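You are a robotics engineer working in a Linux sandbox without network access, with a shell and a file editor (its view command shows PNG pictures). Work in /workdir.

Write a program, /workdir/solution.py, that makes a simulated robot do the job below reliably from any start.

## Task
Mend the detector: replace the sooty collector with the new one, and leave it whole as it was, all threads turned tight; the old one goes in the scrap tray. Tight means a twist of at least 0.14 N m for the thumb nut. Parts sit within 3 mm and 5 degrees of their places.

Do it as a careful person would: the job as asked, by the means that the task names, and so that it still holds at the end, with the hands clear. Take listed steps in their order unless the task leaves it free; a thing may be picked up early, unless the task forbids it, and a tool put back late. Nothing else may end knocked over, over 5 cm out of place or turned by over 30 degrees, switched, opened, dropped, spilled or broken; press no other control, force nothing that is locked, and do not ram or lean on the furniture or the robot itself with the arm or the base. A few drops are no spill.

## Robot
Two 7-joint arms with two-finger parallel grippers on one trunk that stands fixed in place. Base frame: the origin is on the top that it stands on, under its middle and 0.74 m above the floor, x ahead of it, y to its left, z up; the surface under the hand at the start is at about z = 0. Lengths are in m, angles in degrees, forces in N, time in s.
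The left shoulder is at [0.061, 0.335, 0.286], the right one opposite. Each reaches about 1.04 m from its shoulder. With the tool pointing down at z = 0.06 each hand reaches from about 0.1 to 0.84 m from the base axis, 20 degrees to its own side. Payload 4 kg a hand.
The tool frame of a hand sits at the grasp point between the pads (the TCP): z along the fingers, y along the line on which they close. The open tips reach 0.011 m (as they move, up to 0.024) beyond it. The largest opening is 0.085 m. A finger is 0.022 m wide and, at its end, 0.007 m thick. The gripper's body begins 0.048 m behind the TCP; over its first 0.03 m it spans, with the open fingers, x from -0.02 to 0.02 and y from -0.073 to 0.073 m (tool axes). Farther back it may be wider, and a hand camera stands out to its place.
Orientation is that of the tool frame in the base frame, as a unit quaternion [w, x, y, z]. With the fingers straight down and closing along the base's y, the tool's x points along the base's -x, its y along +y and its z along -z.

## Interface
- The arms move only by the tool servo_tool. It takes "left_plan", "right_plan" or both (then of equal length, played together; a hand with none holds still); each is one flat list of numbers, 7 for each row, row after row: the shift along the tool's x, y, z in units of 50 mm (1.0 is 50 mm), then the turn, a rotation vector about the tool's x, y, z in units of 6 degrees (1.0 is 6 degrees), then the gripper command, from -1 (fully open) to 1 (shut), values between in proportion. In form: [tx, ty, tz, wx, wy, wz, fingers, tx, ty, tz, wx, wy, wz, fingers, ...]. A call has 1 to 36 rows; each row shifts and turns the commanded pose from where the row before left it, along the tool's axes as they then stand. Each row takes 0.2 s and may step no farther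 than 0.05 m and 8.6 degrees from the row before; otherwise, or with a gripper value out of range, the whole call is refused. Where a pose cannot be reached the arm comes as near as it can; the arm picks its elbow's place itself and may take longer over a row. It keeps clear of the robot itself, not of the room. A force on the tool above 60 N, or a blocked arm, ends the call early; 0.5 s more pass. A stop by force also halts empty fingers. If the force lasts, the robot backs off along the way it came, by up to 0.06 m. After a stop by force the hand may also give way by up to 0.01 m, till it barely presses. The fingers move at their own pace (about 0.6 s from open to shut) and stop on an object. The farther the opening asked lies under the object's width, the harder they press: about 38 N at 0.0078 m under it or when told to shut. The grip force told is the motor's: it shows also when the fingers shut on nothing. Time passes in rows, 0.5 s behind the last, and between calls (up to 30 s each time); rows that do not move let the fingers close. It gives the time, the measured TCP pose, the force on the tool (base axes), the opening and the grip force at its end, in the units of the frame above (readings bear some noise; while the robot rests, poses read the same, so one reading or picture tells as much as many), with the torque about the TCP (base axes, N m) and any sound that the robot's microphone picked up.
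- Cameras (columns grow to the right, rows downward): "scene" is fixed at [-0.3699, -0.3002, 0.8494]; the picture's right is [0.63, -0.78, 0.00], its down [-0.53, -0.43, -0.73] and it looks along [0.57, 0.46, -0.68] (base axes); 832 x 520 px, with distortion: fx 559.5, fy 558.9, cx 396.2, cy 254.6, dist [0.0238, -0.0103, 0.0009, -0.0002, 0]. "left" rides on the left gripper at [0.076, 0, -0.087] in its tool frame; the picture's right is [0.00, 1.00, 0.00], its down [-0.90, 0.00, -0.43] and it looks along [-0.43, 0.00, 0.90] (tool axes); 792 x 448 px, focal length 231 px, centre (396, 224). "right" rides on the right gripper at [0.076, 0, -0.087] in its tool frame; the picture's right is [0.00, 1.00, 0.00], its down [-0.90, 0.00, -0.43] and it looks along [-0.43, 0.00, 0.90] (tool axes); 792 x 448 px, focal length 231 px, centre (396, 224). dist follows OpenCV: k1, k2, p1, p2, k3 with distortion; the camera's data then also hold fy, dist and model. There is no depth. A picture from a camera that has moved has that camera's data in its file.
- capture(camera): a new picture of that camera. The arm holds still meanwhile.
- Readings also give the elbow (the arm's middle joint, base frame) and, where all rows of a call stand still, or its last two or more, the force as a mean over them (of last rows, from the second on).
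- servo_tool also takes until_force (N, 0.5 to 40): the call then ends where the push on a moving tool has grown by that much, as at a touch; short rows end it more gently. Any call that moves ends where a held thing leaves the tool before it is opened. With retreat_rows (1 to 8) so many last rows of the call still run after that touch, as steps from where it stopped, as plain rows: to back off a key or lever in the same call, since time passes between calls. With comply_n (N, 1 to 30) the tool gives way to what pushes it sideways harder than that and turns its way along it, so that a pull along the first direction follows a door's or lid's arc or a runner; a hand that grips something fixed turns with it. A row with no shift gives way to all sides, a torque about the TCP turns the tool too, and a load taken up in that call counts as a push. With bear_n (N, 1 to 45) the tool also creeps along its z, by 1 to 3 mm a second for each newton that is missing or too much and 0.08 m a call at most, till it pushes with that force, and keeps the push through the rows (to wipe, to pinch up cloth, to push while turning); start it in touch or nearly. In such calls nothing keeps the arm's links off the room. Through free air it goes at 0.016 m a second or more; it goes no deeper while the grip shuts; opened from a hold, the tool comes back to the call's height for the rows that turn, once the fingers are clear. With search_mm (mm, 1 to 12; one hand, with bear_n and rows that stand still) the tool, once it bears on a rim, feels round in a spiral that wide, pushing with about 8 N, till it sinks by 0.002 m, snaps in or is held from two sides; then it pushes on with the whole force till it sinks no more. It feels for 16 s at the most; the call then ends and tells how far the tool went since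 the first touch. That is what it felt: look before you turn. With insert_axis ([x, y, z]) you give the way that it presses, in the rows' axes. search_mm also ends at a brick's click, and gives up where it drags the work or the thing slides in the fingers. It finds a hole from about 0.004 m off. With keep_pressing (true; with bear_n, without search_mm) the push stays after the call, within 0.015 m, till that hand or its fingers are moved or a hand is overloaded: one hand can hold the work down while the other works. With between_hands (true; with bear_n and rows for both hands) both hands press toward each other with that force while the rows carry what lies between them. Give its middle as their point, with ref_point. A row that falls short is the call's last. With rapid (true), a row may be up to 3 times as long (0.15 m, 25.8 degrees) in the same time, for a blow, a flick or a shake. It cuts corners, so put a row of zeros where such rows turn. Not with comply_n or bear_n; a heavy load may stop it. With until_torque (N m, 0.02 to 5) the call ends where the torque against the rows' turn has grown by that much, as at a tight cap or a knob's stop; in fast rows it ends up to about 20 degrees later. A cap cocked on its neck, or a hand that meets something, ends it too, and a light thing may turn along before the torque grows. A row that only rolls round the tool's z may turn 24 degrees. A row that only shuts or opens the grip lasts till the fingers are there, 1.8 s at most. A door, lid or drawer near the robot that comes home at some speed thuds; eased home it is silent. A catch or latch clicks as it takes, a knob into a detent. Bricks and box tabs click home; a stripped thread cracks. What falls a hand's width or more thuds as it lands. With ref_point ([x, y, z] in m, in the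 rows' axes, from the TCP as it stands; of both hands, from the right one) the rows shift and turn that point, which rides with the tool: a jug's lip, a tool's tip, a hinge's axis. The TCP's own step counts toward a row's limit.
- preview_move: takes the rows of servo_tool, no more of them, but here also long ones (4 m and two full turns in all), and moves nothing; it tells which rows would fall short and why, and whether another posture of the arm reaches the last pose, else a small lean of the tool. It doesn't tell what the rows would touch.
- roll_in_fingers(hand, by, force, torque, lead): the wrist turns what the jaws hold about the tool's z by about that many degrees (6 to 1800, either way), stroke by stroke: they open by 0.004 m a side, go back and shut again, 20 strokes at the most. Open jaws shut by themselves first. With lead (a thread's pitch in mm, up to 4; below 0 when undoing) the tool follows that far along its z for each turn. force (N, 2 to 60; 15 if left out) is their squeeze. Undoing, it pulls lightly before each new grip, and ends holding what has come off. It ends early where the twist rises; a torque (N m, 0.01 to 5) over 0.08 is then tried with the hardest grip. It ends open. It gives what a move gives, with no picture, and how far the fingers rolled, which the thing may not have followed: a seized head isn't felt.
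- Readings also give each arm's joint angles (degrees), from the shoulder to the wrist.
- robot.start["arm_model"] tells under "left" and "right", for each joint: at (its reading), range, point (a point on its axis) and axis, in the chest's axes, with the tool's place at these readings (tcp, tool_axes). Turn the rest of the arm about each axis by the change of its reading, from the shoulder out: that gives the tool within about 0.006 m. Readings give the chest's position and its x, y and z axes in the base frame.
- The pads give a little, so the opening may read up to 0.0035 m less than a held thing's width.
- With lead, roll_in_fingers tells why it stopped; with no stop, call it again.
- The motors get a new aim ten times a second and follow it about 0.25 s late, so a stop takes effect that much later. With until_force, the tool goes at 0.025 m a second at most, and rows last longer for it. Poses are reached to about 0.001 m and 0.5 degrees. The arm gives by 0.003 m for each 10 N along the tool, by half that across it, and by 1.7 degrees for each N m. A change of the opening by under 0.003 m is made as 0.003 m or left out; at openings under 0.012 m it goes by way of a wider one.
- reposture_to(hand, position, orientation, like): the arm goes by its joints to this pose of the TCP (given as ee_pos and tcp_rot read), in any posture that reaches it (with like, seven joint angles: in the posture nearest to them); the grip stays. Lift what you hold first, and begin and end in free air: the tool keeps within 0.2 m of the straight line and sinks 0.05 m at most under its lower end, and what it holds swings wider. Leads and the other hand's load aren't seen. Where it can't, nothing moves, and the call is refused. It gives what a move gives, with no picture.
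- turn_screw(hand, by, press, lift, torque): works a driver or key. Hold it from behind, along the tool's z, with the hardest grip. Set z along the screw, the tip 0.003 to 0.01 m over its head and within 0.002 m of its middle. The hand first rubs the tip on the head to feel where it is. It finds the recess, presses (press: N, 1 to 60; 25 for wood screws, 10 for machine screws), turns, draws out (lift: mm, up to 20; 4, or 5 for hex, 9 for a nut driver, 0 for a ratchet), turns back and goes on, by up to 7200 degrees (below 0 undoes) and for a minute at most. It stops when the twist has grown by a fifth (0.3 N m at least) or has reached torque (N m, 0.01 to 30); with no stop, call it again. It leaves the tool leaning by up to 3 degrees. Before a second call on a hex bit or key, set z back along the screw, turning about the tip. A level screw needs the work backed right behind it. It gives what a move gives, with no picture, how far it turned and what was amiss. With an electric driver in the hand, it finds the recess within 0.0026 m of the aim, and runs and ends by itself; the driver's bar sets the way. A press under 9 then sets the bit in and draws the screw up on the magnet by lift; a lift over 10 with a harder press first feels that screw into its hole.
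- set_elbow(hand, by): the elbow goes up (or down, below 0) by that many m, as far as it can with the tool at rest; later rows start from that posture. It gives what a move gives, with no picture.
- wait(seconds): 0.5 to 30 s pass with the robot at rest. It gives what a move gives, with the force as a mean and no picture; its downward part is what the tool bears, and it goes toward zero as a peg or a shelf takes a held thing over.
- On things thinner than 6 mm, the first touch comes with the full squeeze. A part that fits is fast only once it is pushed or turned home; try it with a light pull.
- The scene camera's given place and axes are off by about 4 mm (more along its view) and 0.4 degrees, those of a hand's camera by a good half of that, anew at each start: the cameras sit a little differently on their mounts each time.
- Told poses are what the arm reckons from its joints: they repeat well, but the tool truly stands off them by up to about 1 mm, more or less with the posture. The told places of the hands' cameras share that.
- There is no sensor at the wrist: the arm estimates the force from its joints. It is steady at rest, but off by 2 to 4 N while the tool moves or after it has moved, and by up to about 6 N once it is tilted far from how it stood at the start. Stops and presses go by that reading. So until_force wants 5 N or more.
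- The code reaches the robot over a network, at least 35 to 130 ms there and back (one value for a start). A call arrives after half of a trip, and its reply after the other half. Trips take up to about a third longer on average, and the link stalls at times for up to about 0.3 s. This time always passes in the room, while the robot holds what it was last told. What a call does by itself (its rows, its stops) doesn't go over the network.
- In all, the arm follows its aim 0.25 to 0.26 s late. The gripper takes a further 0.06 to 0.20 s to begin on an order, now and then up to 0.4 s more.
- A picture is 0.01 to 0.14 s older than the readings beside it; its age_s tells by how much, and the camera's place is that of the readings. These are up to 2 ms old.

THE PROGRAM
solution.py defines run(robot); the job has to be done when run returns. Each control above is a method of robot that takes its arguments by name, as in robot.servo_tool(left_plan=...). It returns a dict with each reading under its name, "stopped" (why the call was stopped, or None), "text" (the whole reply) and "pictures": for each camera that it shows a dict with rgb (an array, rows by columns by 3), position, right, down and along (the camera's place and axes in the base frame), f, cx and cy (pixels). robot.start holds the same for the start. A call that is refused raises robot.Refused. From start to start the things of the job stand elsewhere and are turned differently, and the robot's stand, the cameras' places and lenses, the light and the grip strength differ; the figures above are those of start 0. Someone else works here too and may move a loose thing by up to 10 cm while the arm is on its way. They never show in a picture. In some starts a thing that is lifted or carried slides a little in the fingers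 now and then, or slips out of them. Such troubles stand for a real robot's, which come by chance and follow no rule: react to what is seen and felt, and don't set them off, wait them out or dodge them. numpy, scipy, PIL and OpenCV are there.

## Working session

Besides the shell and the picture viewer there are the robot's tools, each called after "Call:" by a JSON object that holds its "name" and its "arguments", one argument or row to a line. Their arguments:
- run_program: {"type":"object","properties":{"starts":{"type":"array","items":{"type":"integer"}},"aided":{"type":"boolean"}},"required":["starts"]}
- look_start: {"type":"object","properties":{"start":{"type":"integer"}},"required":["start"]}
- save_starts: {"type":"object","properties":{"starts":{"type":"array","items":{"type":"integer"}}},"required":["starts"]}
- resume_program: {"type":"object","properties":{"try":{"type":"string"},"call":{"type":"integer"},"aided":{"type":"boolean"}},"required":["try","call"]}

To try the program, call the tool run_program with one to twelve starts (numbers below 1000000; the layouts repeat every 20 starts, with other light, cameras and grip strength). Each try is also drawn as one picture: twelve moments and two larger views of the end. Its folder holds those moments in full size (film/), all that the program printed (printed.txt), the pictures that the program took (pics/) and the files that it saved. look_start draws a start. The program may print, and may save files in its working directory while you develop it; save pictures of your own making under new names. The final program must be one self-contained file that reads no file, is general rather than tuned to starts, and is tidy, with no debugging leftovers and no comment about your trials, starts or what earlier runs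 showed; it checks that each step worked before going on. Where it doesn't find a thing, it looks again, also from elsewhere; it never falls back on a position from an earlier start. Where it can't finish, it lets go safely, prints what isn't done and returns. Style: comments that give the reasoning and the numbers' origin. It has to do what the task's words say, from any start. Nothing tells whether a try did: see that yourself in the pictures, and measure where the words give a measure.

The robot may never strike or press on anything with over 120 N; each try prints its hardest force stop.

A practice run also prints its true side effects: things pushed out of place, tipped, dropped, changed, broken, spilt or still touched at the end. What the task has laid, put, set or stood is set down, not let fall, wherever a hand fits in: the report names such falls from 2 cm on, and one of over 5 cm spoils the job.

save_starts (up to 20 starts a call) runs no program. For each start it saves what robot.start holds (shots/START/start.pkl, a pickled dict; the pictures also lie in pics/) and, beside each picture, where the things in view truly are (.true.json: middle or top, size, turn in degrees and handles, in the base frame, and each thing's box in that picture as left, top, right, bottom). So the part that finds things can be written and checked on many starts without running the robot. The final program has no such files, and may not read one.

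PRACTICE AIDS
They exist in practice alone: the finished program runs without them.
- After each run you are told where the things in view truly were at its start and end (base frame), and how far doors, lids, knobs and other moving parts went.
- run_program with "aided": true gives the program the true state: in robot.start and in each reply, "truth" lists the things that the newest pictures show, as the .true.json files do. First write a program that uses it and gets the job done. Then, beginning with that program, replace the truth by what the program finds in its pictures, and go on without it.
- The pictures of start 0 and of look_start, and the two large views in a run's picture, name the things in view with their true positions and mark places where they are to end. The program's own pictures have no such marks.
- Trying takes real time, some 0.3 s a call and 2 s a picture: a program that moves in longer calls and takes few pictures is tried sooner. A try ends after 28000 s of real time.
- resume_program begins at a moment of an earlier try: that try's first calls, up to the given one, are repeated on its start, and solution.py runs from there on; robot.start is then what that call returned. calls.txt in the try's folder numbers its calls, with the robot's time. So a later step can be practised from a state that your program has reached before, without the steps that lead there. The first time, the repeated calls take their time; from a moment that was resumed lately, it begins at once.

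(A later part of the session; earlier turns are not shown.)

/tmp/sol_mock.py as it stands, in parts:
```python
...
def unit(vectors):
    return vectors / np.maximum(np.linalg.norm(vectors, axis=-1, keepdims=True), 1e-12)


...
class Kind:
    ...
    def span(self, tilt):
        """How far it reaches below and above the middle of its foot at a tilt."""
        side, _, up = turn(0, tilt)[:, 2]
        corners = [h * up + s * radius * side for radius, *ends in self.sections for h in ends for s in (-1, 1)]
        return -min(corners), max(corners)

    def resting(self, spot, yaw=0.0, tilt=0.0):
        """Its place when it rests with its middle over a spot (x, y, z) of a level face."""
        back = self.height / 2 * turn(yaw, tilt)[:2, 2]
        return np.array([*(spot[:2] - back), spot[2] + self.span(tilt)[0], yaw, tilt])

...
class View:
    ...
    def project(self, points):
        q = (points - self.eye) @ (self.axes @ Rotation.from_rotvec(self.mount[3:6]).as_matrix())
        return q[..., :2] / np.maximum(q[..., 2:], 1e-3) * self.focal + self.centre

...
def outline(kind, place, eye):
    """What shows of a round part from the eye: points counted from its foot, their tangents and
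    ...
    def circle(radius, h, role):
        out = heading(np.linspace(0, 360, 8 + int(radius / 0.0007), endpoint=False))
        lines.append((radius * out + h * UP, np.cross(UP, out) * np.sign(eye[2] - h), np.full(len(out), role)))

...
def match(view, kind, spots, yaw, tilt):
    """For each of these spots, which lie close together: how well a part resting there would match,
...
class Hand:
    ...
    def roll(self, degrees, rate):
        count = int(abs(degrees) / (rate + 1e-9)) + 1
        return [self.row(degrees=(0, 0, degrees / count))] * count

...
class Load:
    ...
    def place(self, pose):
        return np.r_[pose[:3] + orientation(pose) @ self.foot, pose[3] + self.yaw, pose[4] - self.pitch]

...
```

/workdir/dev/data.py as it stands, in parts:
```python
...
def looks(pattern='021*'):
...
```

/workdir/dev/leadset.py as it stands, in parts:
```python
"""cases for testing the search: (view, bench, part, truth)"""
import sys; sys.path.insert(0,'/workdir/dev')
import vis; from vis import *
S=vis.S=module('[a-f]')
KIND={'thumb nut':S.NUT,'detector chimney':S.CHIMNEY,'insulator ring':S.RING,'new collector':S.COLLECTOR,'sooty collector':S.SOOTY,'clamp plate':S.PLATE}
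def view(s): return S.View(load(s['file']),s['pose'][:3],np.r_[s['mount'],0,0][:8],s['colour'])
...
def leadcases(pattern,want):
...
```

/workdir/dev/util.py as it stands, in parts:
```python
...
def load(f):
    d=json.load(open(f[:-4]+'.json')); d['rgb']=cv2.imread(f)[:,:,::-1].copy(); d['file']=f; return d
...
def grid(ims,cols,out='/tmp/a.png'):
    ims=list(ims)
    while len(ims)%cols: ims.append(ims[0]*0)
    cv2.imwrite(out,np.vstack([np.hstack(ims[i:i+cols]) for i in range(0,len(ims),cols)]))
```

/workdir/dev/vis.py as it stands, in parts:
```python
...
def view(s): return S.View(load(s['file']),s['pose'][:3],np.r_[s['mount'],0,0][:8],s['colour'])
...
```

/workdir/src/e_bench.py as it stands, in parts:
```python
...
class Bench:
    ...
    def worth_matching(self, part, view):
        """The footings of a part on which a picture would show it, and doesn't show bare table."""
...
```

View /tmp/a.png

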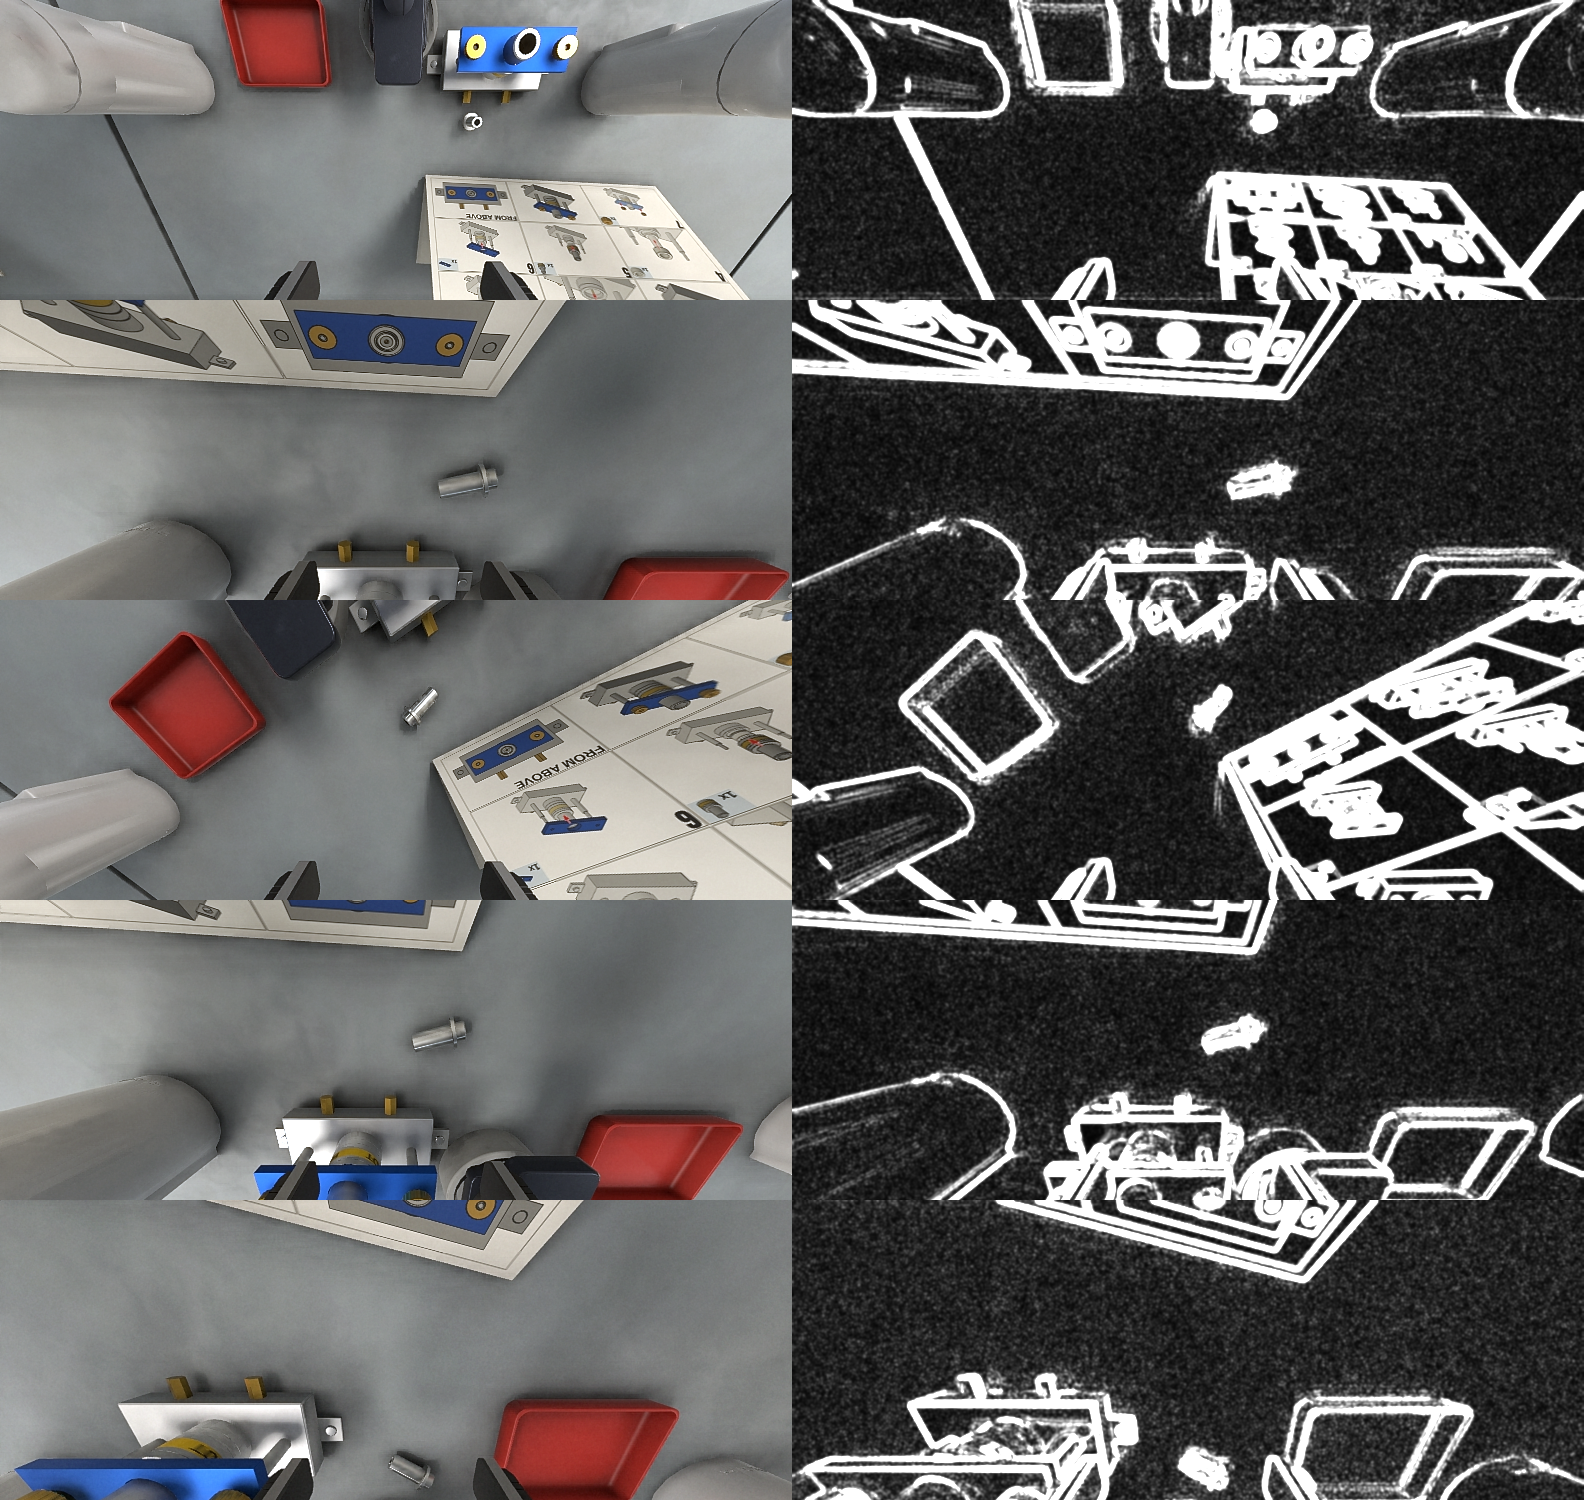

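```bash
cd /workdir && cat > /tmp/r1.py <<'E'
import sys; sys.path.insert(0,'/workdir/dev')
from leadset import *
import pickle,time
part=int(sys.argv[1])
def silhouette(v,kind,place):
    pts=S.outline(kind,place,v.eye)[0]+place[:3]
    uv=np.float32(v.project(pts)); hull=cv2.convexHull(uv)[:,0]
    # evenly along hull
    seg=np.roll(hull,-1,0)-hull; L=np.r_[0,np.cumsum(np.linalg.norm(seg,axis=1))]
    t=np.linspace(0,L[-1],32,endpoint=False); i=np.searchsorted(L,t,'right')-1
    rim=hull[i]+S.unit(seg[i])*(t-L[i])[:,None]; n=S.unit(seg[i])[:,::-1]*[1,-1]; c=rim.mean(0); n*=np.sign(((rim-c)*n).sum(1))[:,None]
    return np.vstack([c+(rim-c)*k for k in (0.3,0.65)]), rim+5*n, rim+8*n
def terms(v,kind,spots,yaw,tilt):
    middle=spots.mean(axis=0); place=kind.resting(middle,yaw,tilt); out=[S.match(v,kind,spots,yaw,tilt)]
    up=kind.span(tilt); c=np.array([0,0,sum(up)/2]); shift=v.project(spots+c)-v.project(middle+c)
    for p in silhouette(v,kind,place):
        uv=np.float32(p+shift[:,None]); out.append(cv2.remap(v.busy,uv[...,0],uv[...,1],cv2.INTER_LINEAR).mean(axis=1))
    return np.array(out).T
def want(s,t):
    d=np.linalg.norm(np.array(t['centre'])-s['told'])
    if not(0<t['centre'][2]<0.04) or t['name']=='clamp plate' or not 0.12<d<0.42: return False
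    return t.get('tilt',0)>20 or hash((s['n']*7919)%101)%(5 if t['name']=='new collector' else 12)==0
def busy(v):
    root=np.sqrt(v.channels['grey']); f=cv2.GaussianBlur(np.abs(cv2.GaussianBlur(root,(0,0),0.8)-cv2.GaussianBlur(root,(0,0),1.6)),(0,0),1.0)
    return np.float32(np.clip((f-1.5*np.median(f[:220]))/0.005,0,1))
R=[]
for i,(s,v,b,p,t) in enumerate(leadcases('02[2348]*',want)):
    if i%2!=part: continue
    v.busy=busy(v)
    spots=b.worth_matching(p,v)
    if not len(spots): continue
    att=[(yaw,tilt) for tilt in p.kind.tilts for yaw in (np.arange(0,360,20.) if tilt%180 else [0.0])]
    tiles=np.unique(np.floor((spots-spots.min(axis=0))/0.05),axis=0,return_inverse=True)[1].ravel()
    sc=np.zeros((len(spots),len(att),4),np.float32)
    for tile in np.unique(tiles):
        for c,a in enumerate(att): sc[tiles==tile,c]=terms(v,p.kind,spots[tiles==tile],*a)
    keep=sc[...,0]+0.3*(sc[...,1]-sc[...,2])>0.12; r,c=np.nonzero(keep)
    R.append(dict(run=s['run'],n=s['n'],t=t,d=np.linalg.norm(np.array(t['centre'])-s['told']),spots=spots[r].astype(np.float32),tilt=np.float32(att)[c,1],sc=sc[keep]))
pickle.dump(R,open(f'/tmp/R{part}.pkl','wb')); print(len(R))
E
cat > /tmp/r2.py <<'E'
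import pickle,numpy as np,collections
R=[r for p in(0,1) for r in pickle.load(open(f'/tmp/R{p}.pkl','rb'))]
F={'edge':lambda e,i,b,c:e,'e+.3(i-b)':lambda e,i,b,c:e+.3*(i-b),'e+.3(i-c)':lambda e,i,b,c:e+.3*(i-c),'e+.5(i-b)':lambda e,i,b,c:e+.5*(i-b),'e+.3i-.5b':lambda e,i,b,c:e+.3*i-.5*b,'e+.3(i-b)+':lambda e,i,b,c:e+.3*np.maximum(i-b,0),'e+.4(i(1-b))^2':lambda e,i,b,c:e+.4*(i*(1-b))**2}
for n,f in F.items():
    G=collections.defaultdict(list)
    for r in R:
        s=f(*r['sc'].T); d=np.hypot(*(r['spots'][:,:2]-r['t']['centre'][:2]).T); ok=(d<0.008)&(np.abs(r['tilt']-r['t'].get('tilt',0))<15)
        G[r['t']['name'][:5],r['t'].get('tilt',0)>20].append((s[ok].max() if ok.any() else 0,s[d>0.03].max() if (d>0.03).any() else 0,s[(d<0.03)&~ok].max() if ((d<0.03)&~ok).any() else 0))
    print(n)
    for k in sorted(G):
        a=np.array(G[k]); print('   ',k,len(a),'true p10/50 %.2f %.2f'%tuple(np.percentile(a[:,0],[10,50])),'false p50/90/max %.2f %.2f %.2f'%tuple(np.percentile(a[:,1],[50,90,100])),'top1 %.2f'%np.mean(a[:,0]>a[:,1]),'rightpose %.2f'%np.mean(a[:,0]>a[:,2]))
E
export OMP_NUM_THREADS=1; time (python /tmp/r1.py 0 & python /tmp/r1.py 1; wait); python /tmp/r2.py
```

```text
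60
61
edge
    ('detec', False) 8 true p10/50 0.11 0.45 false p50/90/max 0.26 0.29 0.32 top1 0.75 rightpose 0.75
    ('insul', False) 10 true p10/50 0.47 0.58 false p50/90/max 0.33 0.34 0.35 top1 1.00 rightpose 1.00
    ('insul', True) 5 true p10/50 0.00 0.00 false p50/90/max 0.39 0.44 0.45 top1 0.00 rightpose 0.00
    ('new c', False) 22 true p10/50 0.33 0.40 false p50/90/max 0.24 0.28 0.30 top1 1.00 rightpose 1.00
    ('new c', True) 12 true p10/50 0.18 0.22 false p50/90/max 0.25 0.30 0.35 top1 0.25 rightpose 0.33
    ('sooty', False) 7 true p10/50 0.30 0.57 false p50/90/max 0.25 0.29 0.29 top1 1.00 rightpose 1.00
    ('thumb', False) 44 true p10/50 0.42 0.55 false p50/90/max 0.14 0.33 0.42 top1 1.00 rightpose 0.93
    ('thumb', True) 13 true p10/50 0.46 0.50 false p50/90/max 0.24 0.30 0.31 top1 1.00 rightpose 0.69
e+.3(i-b)
    ('detec', False) 8 true p10/50 0.27 0.58 false p50/90/max 0.34 0.37 0.39 top1 0.75 rightpose 0.75
    ('insul', False) 10 true p10/50 0.60 0.82 false p50/90/max 0.42 0.45 0.46 top1 1.00 rightpose 0.90
    ('insul', True) 5 true p10/50 0.00 0.00 false p50/90/max 0.43 0.52 0.56 top1 0.00 rightpose 0.00
    ('new c', False) 22 true p10/50 0.50 0.63 false p50/90/max 0.36 0.40 0.42 top1 0.95 rightpose 0.95
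    ('new c', True) 12 true p10/50 0.40 0.44 false p50/90/max 0.38 0.42 0.49 top1 0.83 rightpose 0.58
    ('sooty', False) 7 true p10/50 0.30 0.80 false p50/90/max 0.36 0.44 0.45 top1 0.71 rightpose 1.00
    ('thumb', False) 44 true p10/50 0.59 0.72 false p50/90/max 0.25 0.44 0.53 top1 1.00 rightpose 0.98
    ('thumb', True) 13 true p10/50 0.67 0.74 false p50/90/max 0.36 0.42 0.44 top1 1.00 rightpose 0.69
e+.3(i-c)
    ('detec', False) 8 true p10/50 0.28 0.60 false p50/90/max 0.36 0.41 0.43 top1 0.75 rightpose 0.75
    ('insul', False) 10 true p10/50 0.65 0.86 false p50/90/max 0.47 0.48 0.48 top1 1.00 rightpose 1.00
    ('insul', True) 5 true p10/50 0.00 0.00 false p50/90/max 0.50 0.58 0.60 top1 0.00 rightpose 0.00
    ('new c', False) 22 true p10/50 0.51 0.65 false p50/90/max 0.38 0.41 0.42 top1 1.00 rightpose 1.00
    ('new c', True) 12 true p10/50 0.45 0.47 false p50/90/max 0.38 0.43 0.57 top1 0.92 rightpose 0.83
    ('sooty', False) 7 true p10/50 0.33 0.83 false p50/90/max 0.36 0.44 0.45 top1 0.86 rightpose 1.00
    ('thumb', False) 44 true p10/50 0.60 0.73 false p50/90/max 0.26 0.45 0.53 top1 1.00 rightpose 0.95
    ('thumb', True) 13 true p10/50 0.68 0.77 false p50/90/max 0.34 0.46 0.46 top1 1.00 rightpose 0.69
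e+.5(i-b)
    ('detec', False) 8 true p10/50 0.37 0.67 false p50/90/max 0.44 0.47 0.50 top1 0.75 rightpose 0.75
    ('insul', False) 10 true p10/50 0.69 0.98 false p50/90/max 0.49 0.56 0.57 top1 1.00 rightpose 0.90
    ('insul', True) 5 true p10/50 0.00 0.00 false p50/90/max 0.52 0.60 0.63 top1 0.00 rightpose 0.00
    ('new c', False) 22 true p10/50 0.61 0.79 false p50/90/max 0.49 0.54 0.54 top1 0.95 rightpose 0.95
    ('new c', True) 12 true p10/50 0.54 0.59 false p50/90/max 0.51 0.55 0.58 top1 0.92 rightpose 0.75
    ('sooty', False) 7 true p10/50 0.30 0.93 false p50/90/max 0.50 0.57 0.58 top1 0.71 rightpose 0.86
    ('thumb', False) 44 true p10/50 0.71 0.84 false p50/90/max 0.42 0.58 0.60 top1 1.00 rightpose 0.95
    ('thumb', True) 13 true p10/50 0.83 0.91 false p50/90/max 0.49 0.54 0.55 top1 1.00 rightpose 0.69
e+.3i-.5b
    ('detec', False) 8 true p10/50 0.22 0.55 false p50/90/max 0.28 0.31 0.34 top1 0.75 rightpose 0.75
    ('insul', False) 10 true p10/50 0.56 0.78 false p50/90/max 0.32 0.39 0.40 top1 1.00 rightpose 0.90
    ('insul', True) 5 true p10/50 0.00 0.00 false p50/90/max 0.32 0.41 0.44 top1 0.00 rightpose 0.00
    ('new c', False) 22 true p10/50 0.46 0.61 false p50/90/max 0.33 0.35 0.38 top1 1.00 rightpose 1.00
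    ('new c', True) 12 true p10/50 0.34 0.39 false p50/90/max 0.33 0.37 0.39 top1 0.83 rightpose 0.75
    ('sooty', False) 7 true p10/50 0.26 0.77 false p50/90/max 0.34 0.38 0.38 top1 0.71 rightpose 1.00
    ('thumb', False) 44 true p10/50 0.57 0.69 false p50/90/max 0.23 0.39 0.50 top1 1.00 rightpose 0.98
    ('thumb', True) 13 true p10/50 0.65 0.71 false p50/90/max 0.31 0.35 0.37 top1 1.00 rightpose 0.69
e+.3(i-b)+
    ('detec', False) 8 true p10/50 0.27 0.58 false p50/90/max 0.34 0.37 0.39 top1 0.75 rightpose 0.75
    ('insul', False) 10 true p10/50 0.60 0.82 false p50/90/max 0.42 0.45 0.46 top1 1.00 rightpose 0.90
    ('insul', True) 5 true p10/50 0.00 0.00 false p50/90/max 0.43 0.52 0.56 top1 0.00 rightpose 0.00
    ('new c', False) 22 true p10/50 0.50 0.63 false p50/90/max 0.36 0.40 0.42 top1 0.95 rightpose 0.95
    ('new c', True) 12 true p10/50 0.40 0.44 false p50/90/max 0.38 0.42 0.49 top1 0.83 rightpose 0.58
    ('sooty', False) 7 true p10/50 0.31 0.80 false p50/90/max 0.36 0.44 0.45 top1 0.71 rightpose 1.00
    ('thumb', False) 44 true p10/50 0.59 0.72 false p50/90/max 0.25 0.44 0.53 top1 1.00 rightpose 0.98
    ('thumb', True) 13 true p10/50 0.67 0.74 false p50/90/max 0.36 0.42 0.44 top1 1.00 rightpose 0.69
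e+.4(i(1-b))^2
    ('detec', False) 8 true p10/50 0.25 0.55 false p50/90/max 0.31 0.35 0.37 top1 0.75 rightpose 0.75
    ('insul', False) 10 true p10/50 0.57 0.83 false p50/90/max 0.38 0.43 0.44 top1 1.00 rightpose 0.90
    ('insul', True) 5 true p10/50 0.00 0.00 false p50/90/max 0.42 0.47 0.51 top1 0.00 rightpose 0.00
    ('new c', False) 22 true p10/50 0.46 0.65 false p50/90/max 0.34 0.39 0.40 top1 0.95 rightpose 0.95
    ('new c', True) 12 true p10/50 0.39 0.44 false p50/90/max 0.36 0.40 0.44 top1 0.92 rightpose 0.75
    ('sooty', False) 7 true p10/50 0.31 0.79 false p50/90/max 0.36 0.42 0.43 top1 0.86 rightpose 1.00
    ('thumb', False) 44 true p10/50 0.57 0.70 false p50/90/max 0.29 0.43 0.49 top1 1.00 rightpose 0.98
    ('thumb', True) 13 true p10/50 0.69 0.76 false p50/90/max 0.35 0.40 0.40 top1 1.00 rightpose 0.69
real	5m27.919s
user	10m38.756s
sys	0m2.380s
```

```bash
cd /workdir && cat > /tmp/r3.py <<'E'
import pickle,numpy as np,collections,sys
sys.path.insert(0,'/workdir/dev')
from vis import *
R=[r for p in(0,1) for r in pickle.load(open(f'/tmp/R{p}.pkl','rb'))]
f=lambda e,i,b,c:e+.4*(i*(1-(b+c)/2))**2
ims=[];LL={}
for r in R:
    s=f(*r['sc'].T); d=np.hypot(*(r['spots'][:,:2]-r['t']['centre'][:2]).T); ok=(d<0.008)&(np.abs(r['tilt']-r['t'].get('tilt',0))<15)
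    a=(s[ok].max() if ok.any() else 0,s[d>0.03].max() if (d>0.03).any() else 0,s[(d<0.03)&~ok].max() if ((d<0.03)&~ok).any() else 0)
    if a[0]<a[1]+0.03:
        j=np.where(d>0.03,s,-1).argmax()
        print(r['run'],r['n'],r['t']['name'],r['t']['centre'],r['t'].get('tilt'),'d%.2f'%r['d'],np.round(a,2),r['spots'][j].round(3),r['tilt'][j])
        L=LL.setdefault(r['run'],looks(r['run'])); x=[x for x in L if x['n']==r['n']][0]; v=view(x)
        im=np.clip(v.rgb*130,0,255).astype(np.uint8)[:,:,::-1].copy()
        cv2.circle(im,tuple(int(q) for q in v.project(np.array(r['t']['centre']))),30,(0,255,0),1); cv2.circle(im,tuple(int(q) for q in v.project(r['spots'][j]+[0,0,0.01])),30,(0,0,255),1)
        cv2.putText(im,f"{r['run']} {r['n']} {r['t']['name']}",(3,290),0,0.7,(0,0,255),2); ims.append(im[:300])
grid(ims[:12],2)
E
python /tmp/r3.py
```

```text
023_start2 202 sooty collector [0.12, -0.164, 0.026] 0 d0.18 [0.32 0.36 0.21] [0.142 0.044 0.01 ] 98.5
023_start2 419 insulator ring [0.077, 0.205, 0.007] 180 d0.17 [0.   0.37 0.59] [-0.032  0.271  0.   ] 90.0
023_start2 450 insulator ring [0.003, 0.205, 0.007] 180 d0.17 [0.   0.41 0.84] [-0.039  0.151  0.   ] 90.0
028_start1 81 new collector [0.141, 0.064, 0.011] 98 d0.31 [0.49 0.5  0.37] [0.042 0.135 0.084] 180.0
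028_start19 251 new collector [0.148, 0.03, 0.022] 0 d0.15 [0.3  0.29 0.28] [0.17  0.198 0.   ] 98.5
023_start15 383 detector chimney [0.112, 0.027, 0.033] 0 d0.33 [0.18 0.35 0.33] [ 0.125 -0.236  0.   ] 180.0
023_start15 404 detector chimney [0.112, 0.027, 0.033] 0 d0.33 [0.28 0.34 0.31] [ 0.129 -0.237  0.   ] 180.0
023_start2 415 insulator ring [0.077, 0.205, 0.007] 180 d0.31 [0.   0.45 0.85] [-0.042  0.118  0.   ] 90.0
023_start2 424 insulator ring [0.077, 0.205, 0.007] 180 d0.17 [0.   0.43 0.74] [0.15  0.329 0.   ] 90.0
023_start2 429 insulator ring [0.077, 0.205, 0.007] 180 d0.17 [0.   0.53 0.85] [0.139 0.272 0.   ] 90.0
024_start2 302 sooty collector [0.121, -0.139, 0.026] 0 d0.14 [0.3  0.29 0.23] [ 0.286 -0.126  0.   ] 0.0
028_start1 53 new collector [0.141, 0.064, 0.011] 98 d0.30 [0.43 0.41 0.45] [0.081 0.101 0.   ] 0.0
```

View /tmp/a.png

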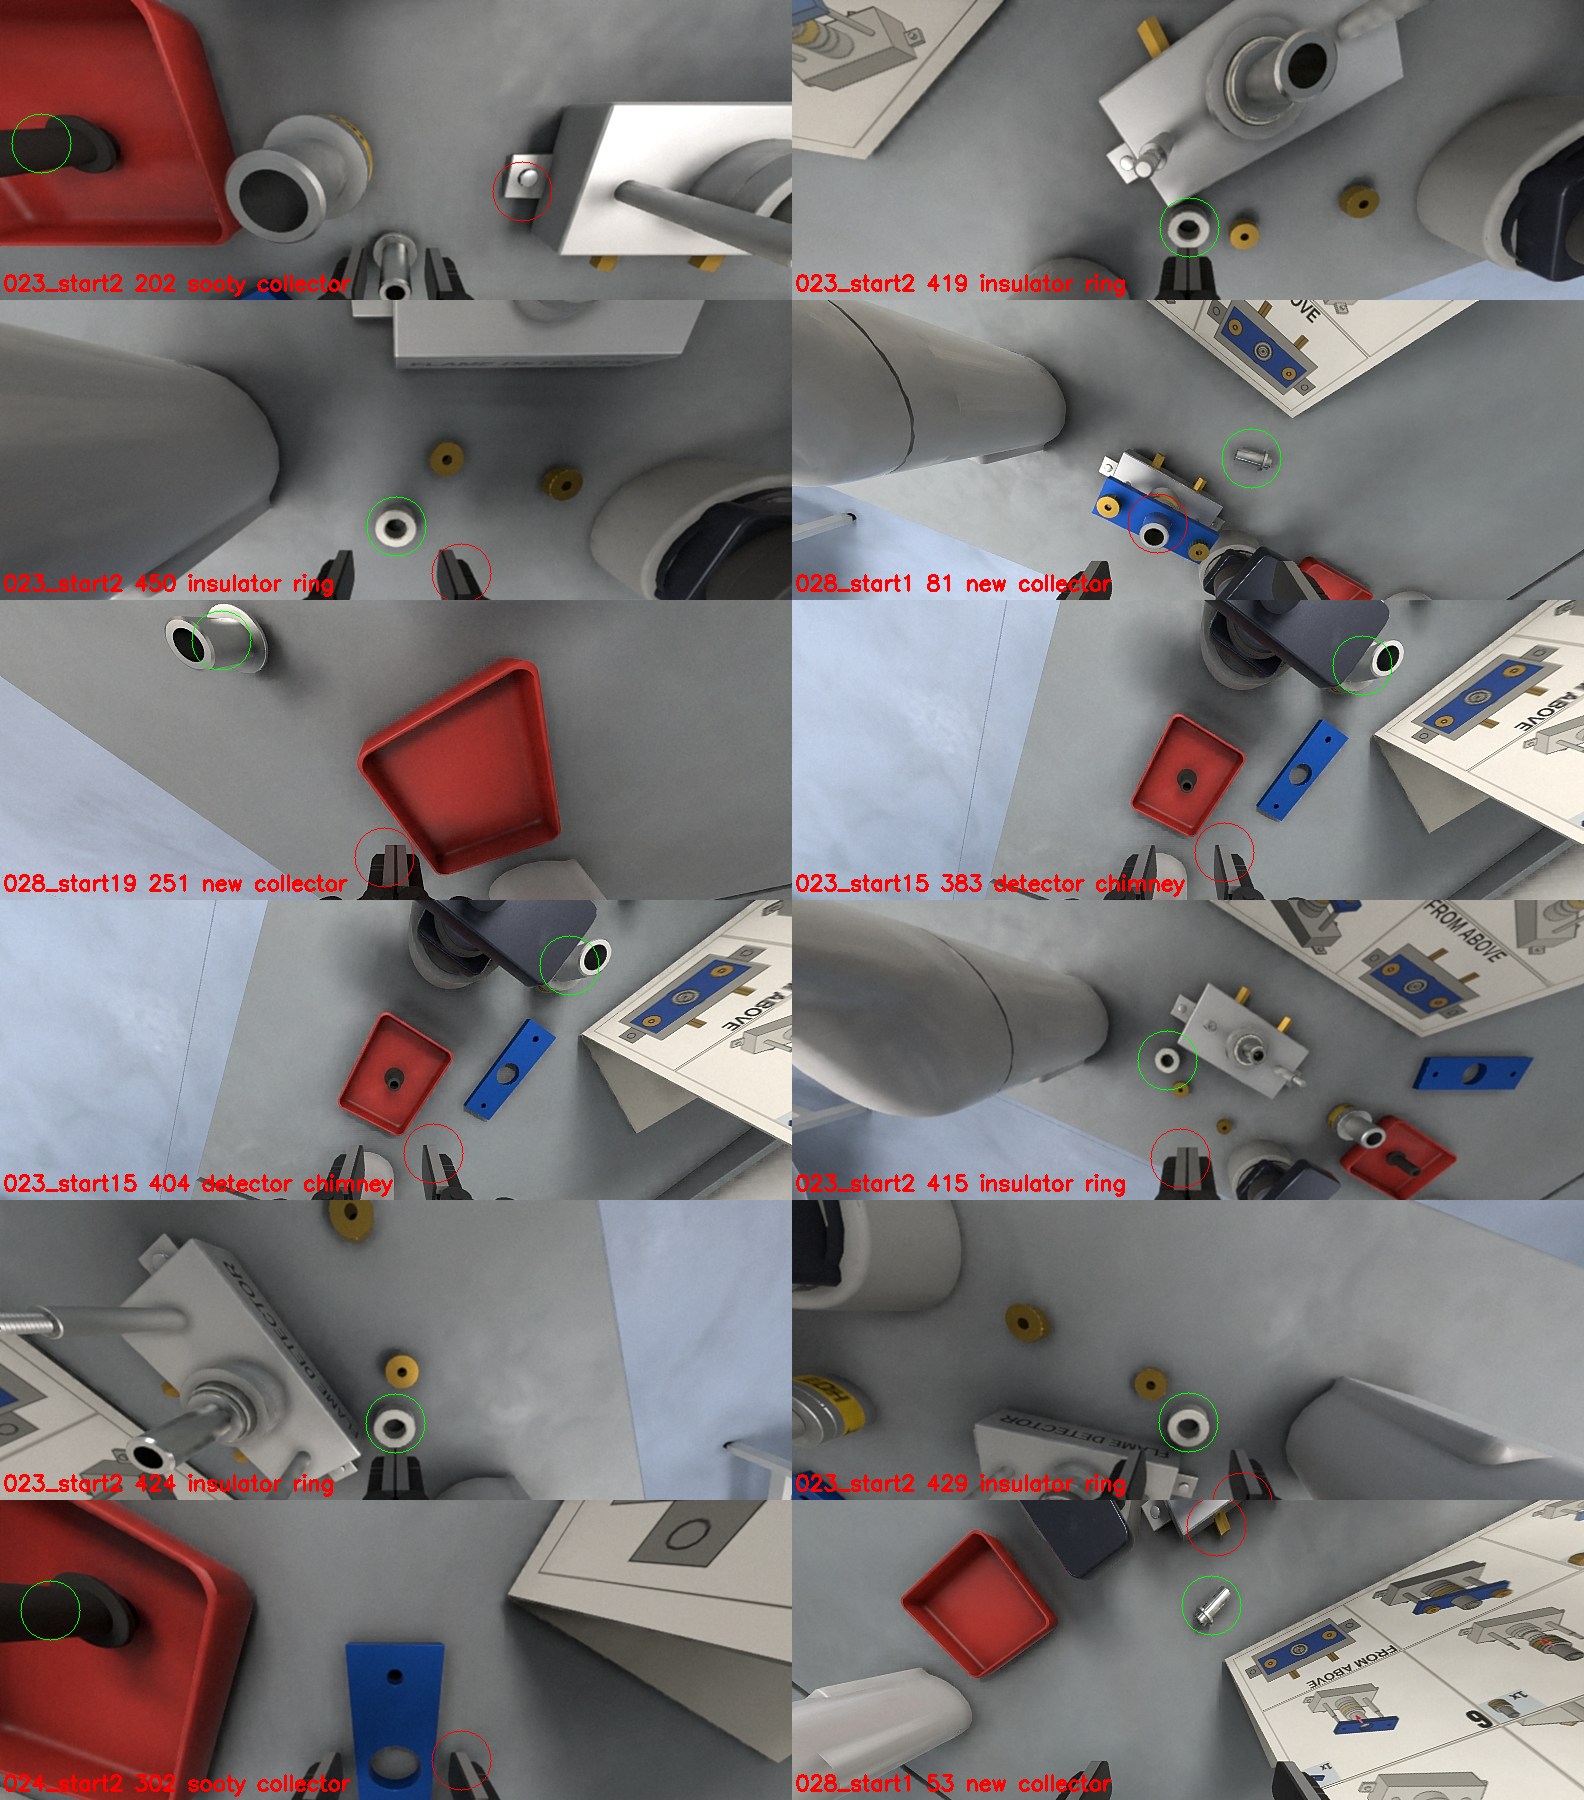

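```bash
cd /workdir && cat > /tmp/l4.py <<'E'
import sys; sys.path.insert(0,'/workdir/dev')
from vis import *
L=looks('028_start10')+looks('028_start19')
L.sort(key=lambda s:s['opening']); ims=[]
for s in (L[0],L[len(L)//3],L[-len(L)//4],L[-1]):
    im=cv2.imread(s['file']); cv2.putText(im,'%.3f'%s['opening'],(5,20),0,0.7,(0,0,255),2)
    for y in (240,300,360): cv2.line(im,(0,y),(791,y),(0,255,0),1)
    for x in (196,296,496,596): cv2.line(im,(x,0),(x,447),(0,255,0),1)
    ims.append(im)
grid(ims,2)
E
python /tmp/l4.py
```

```text
(no output)
```

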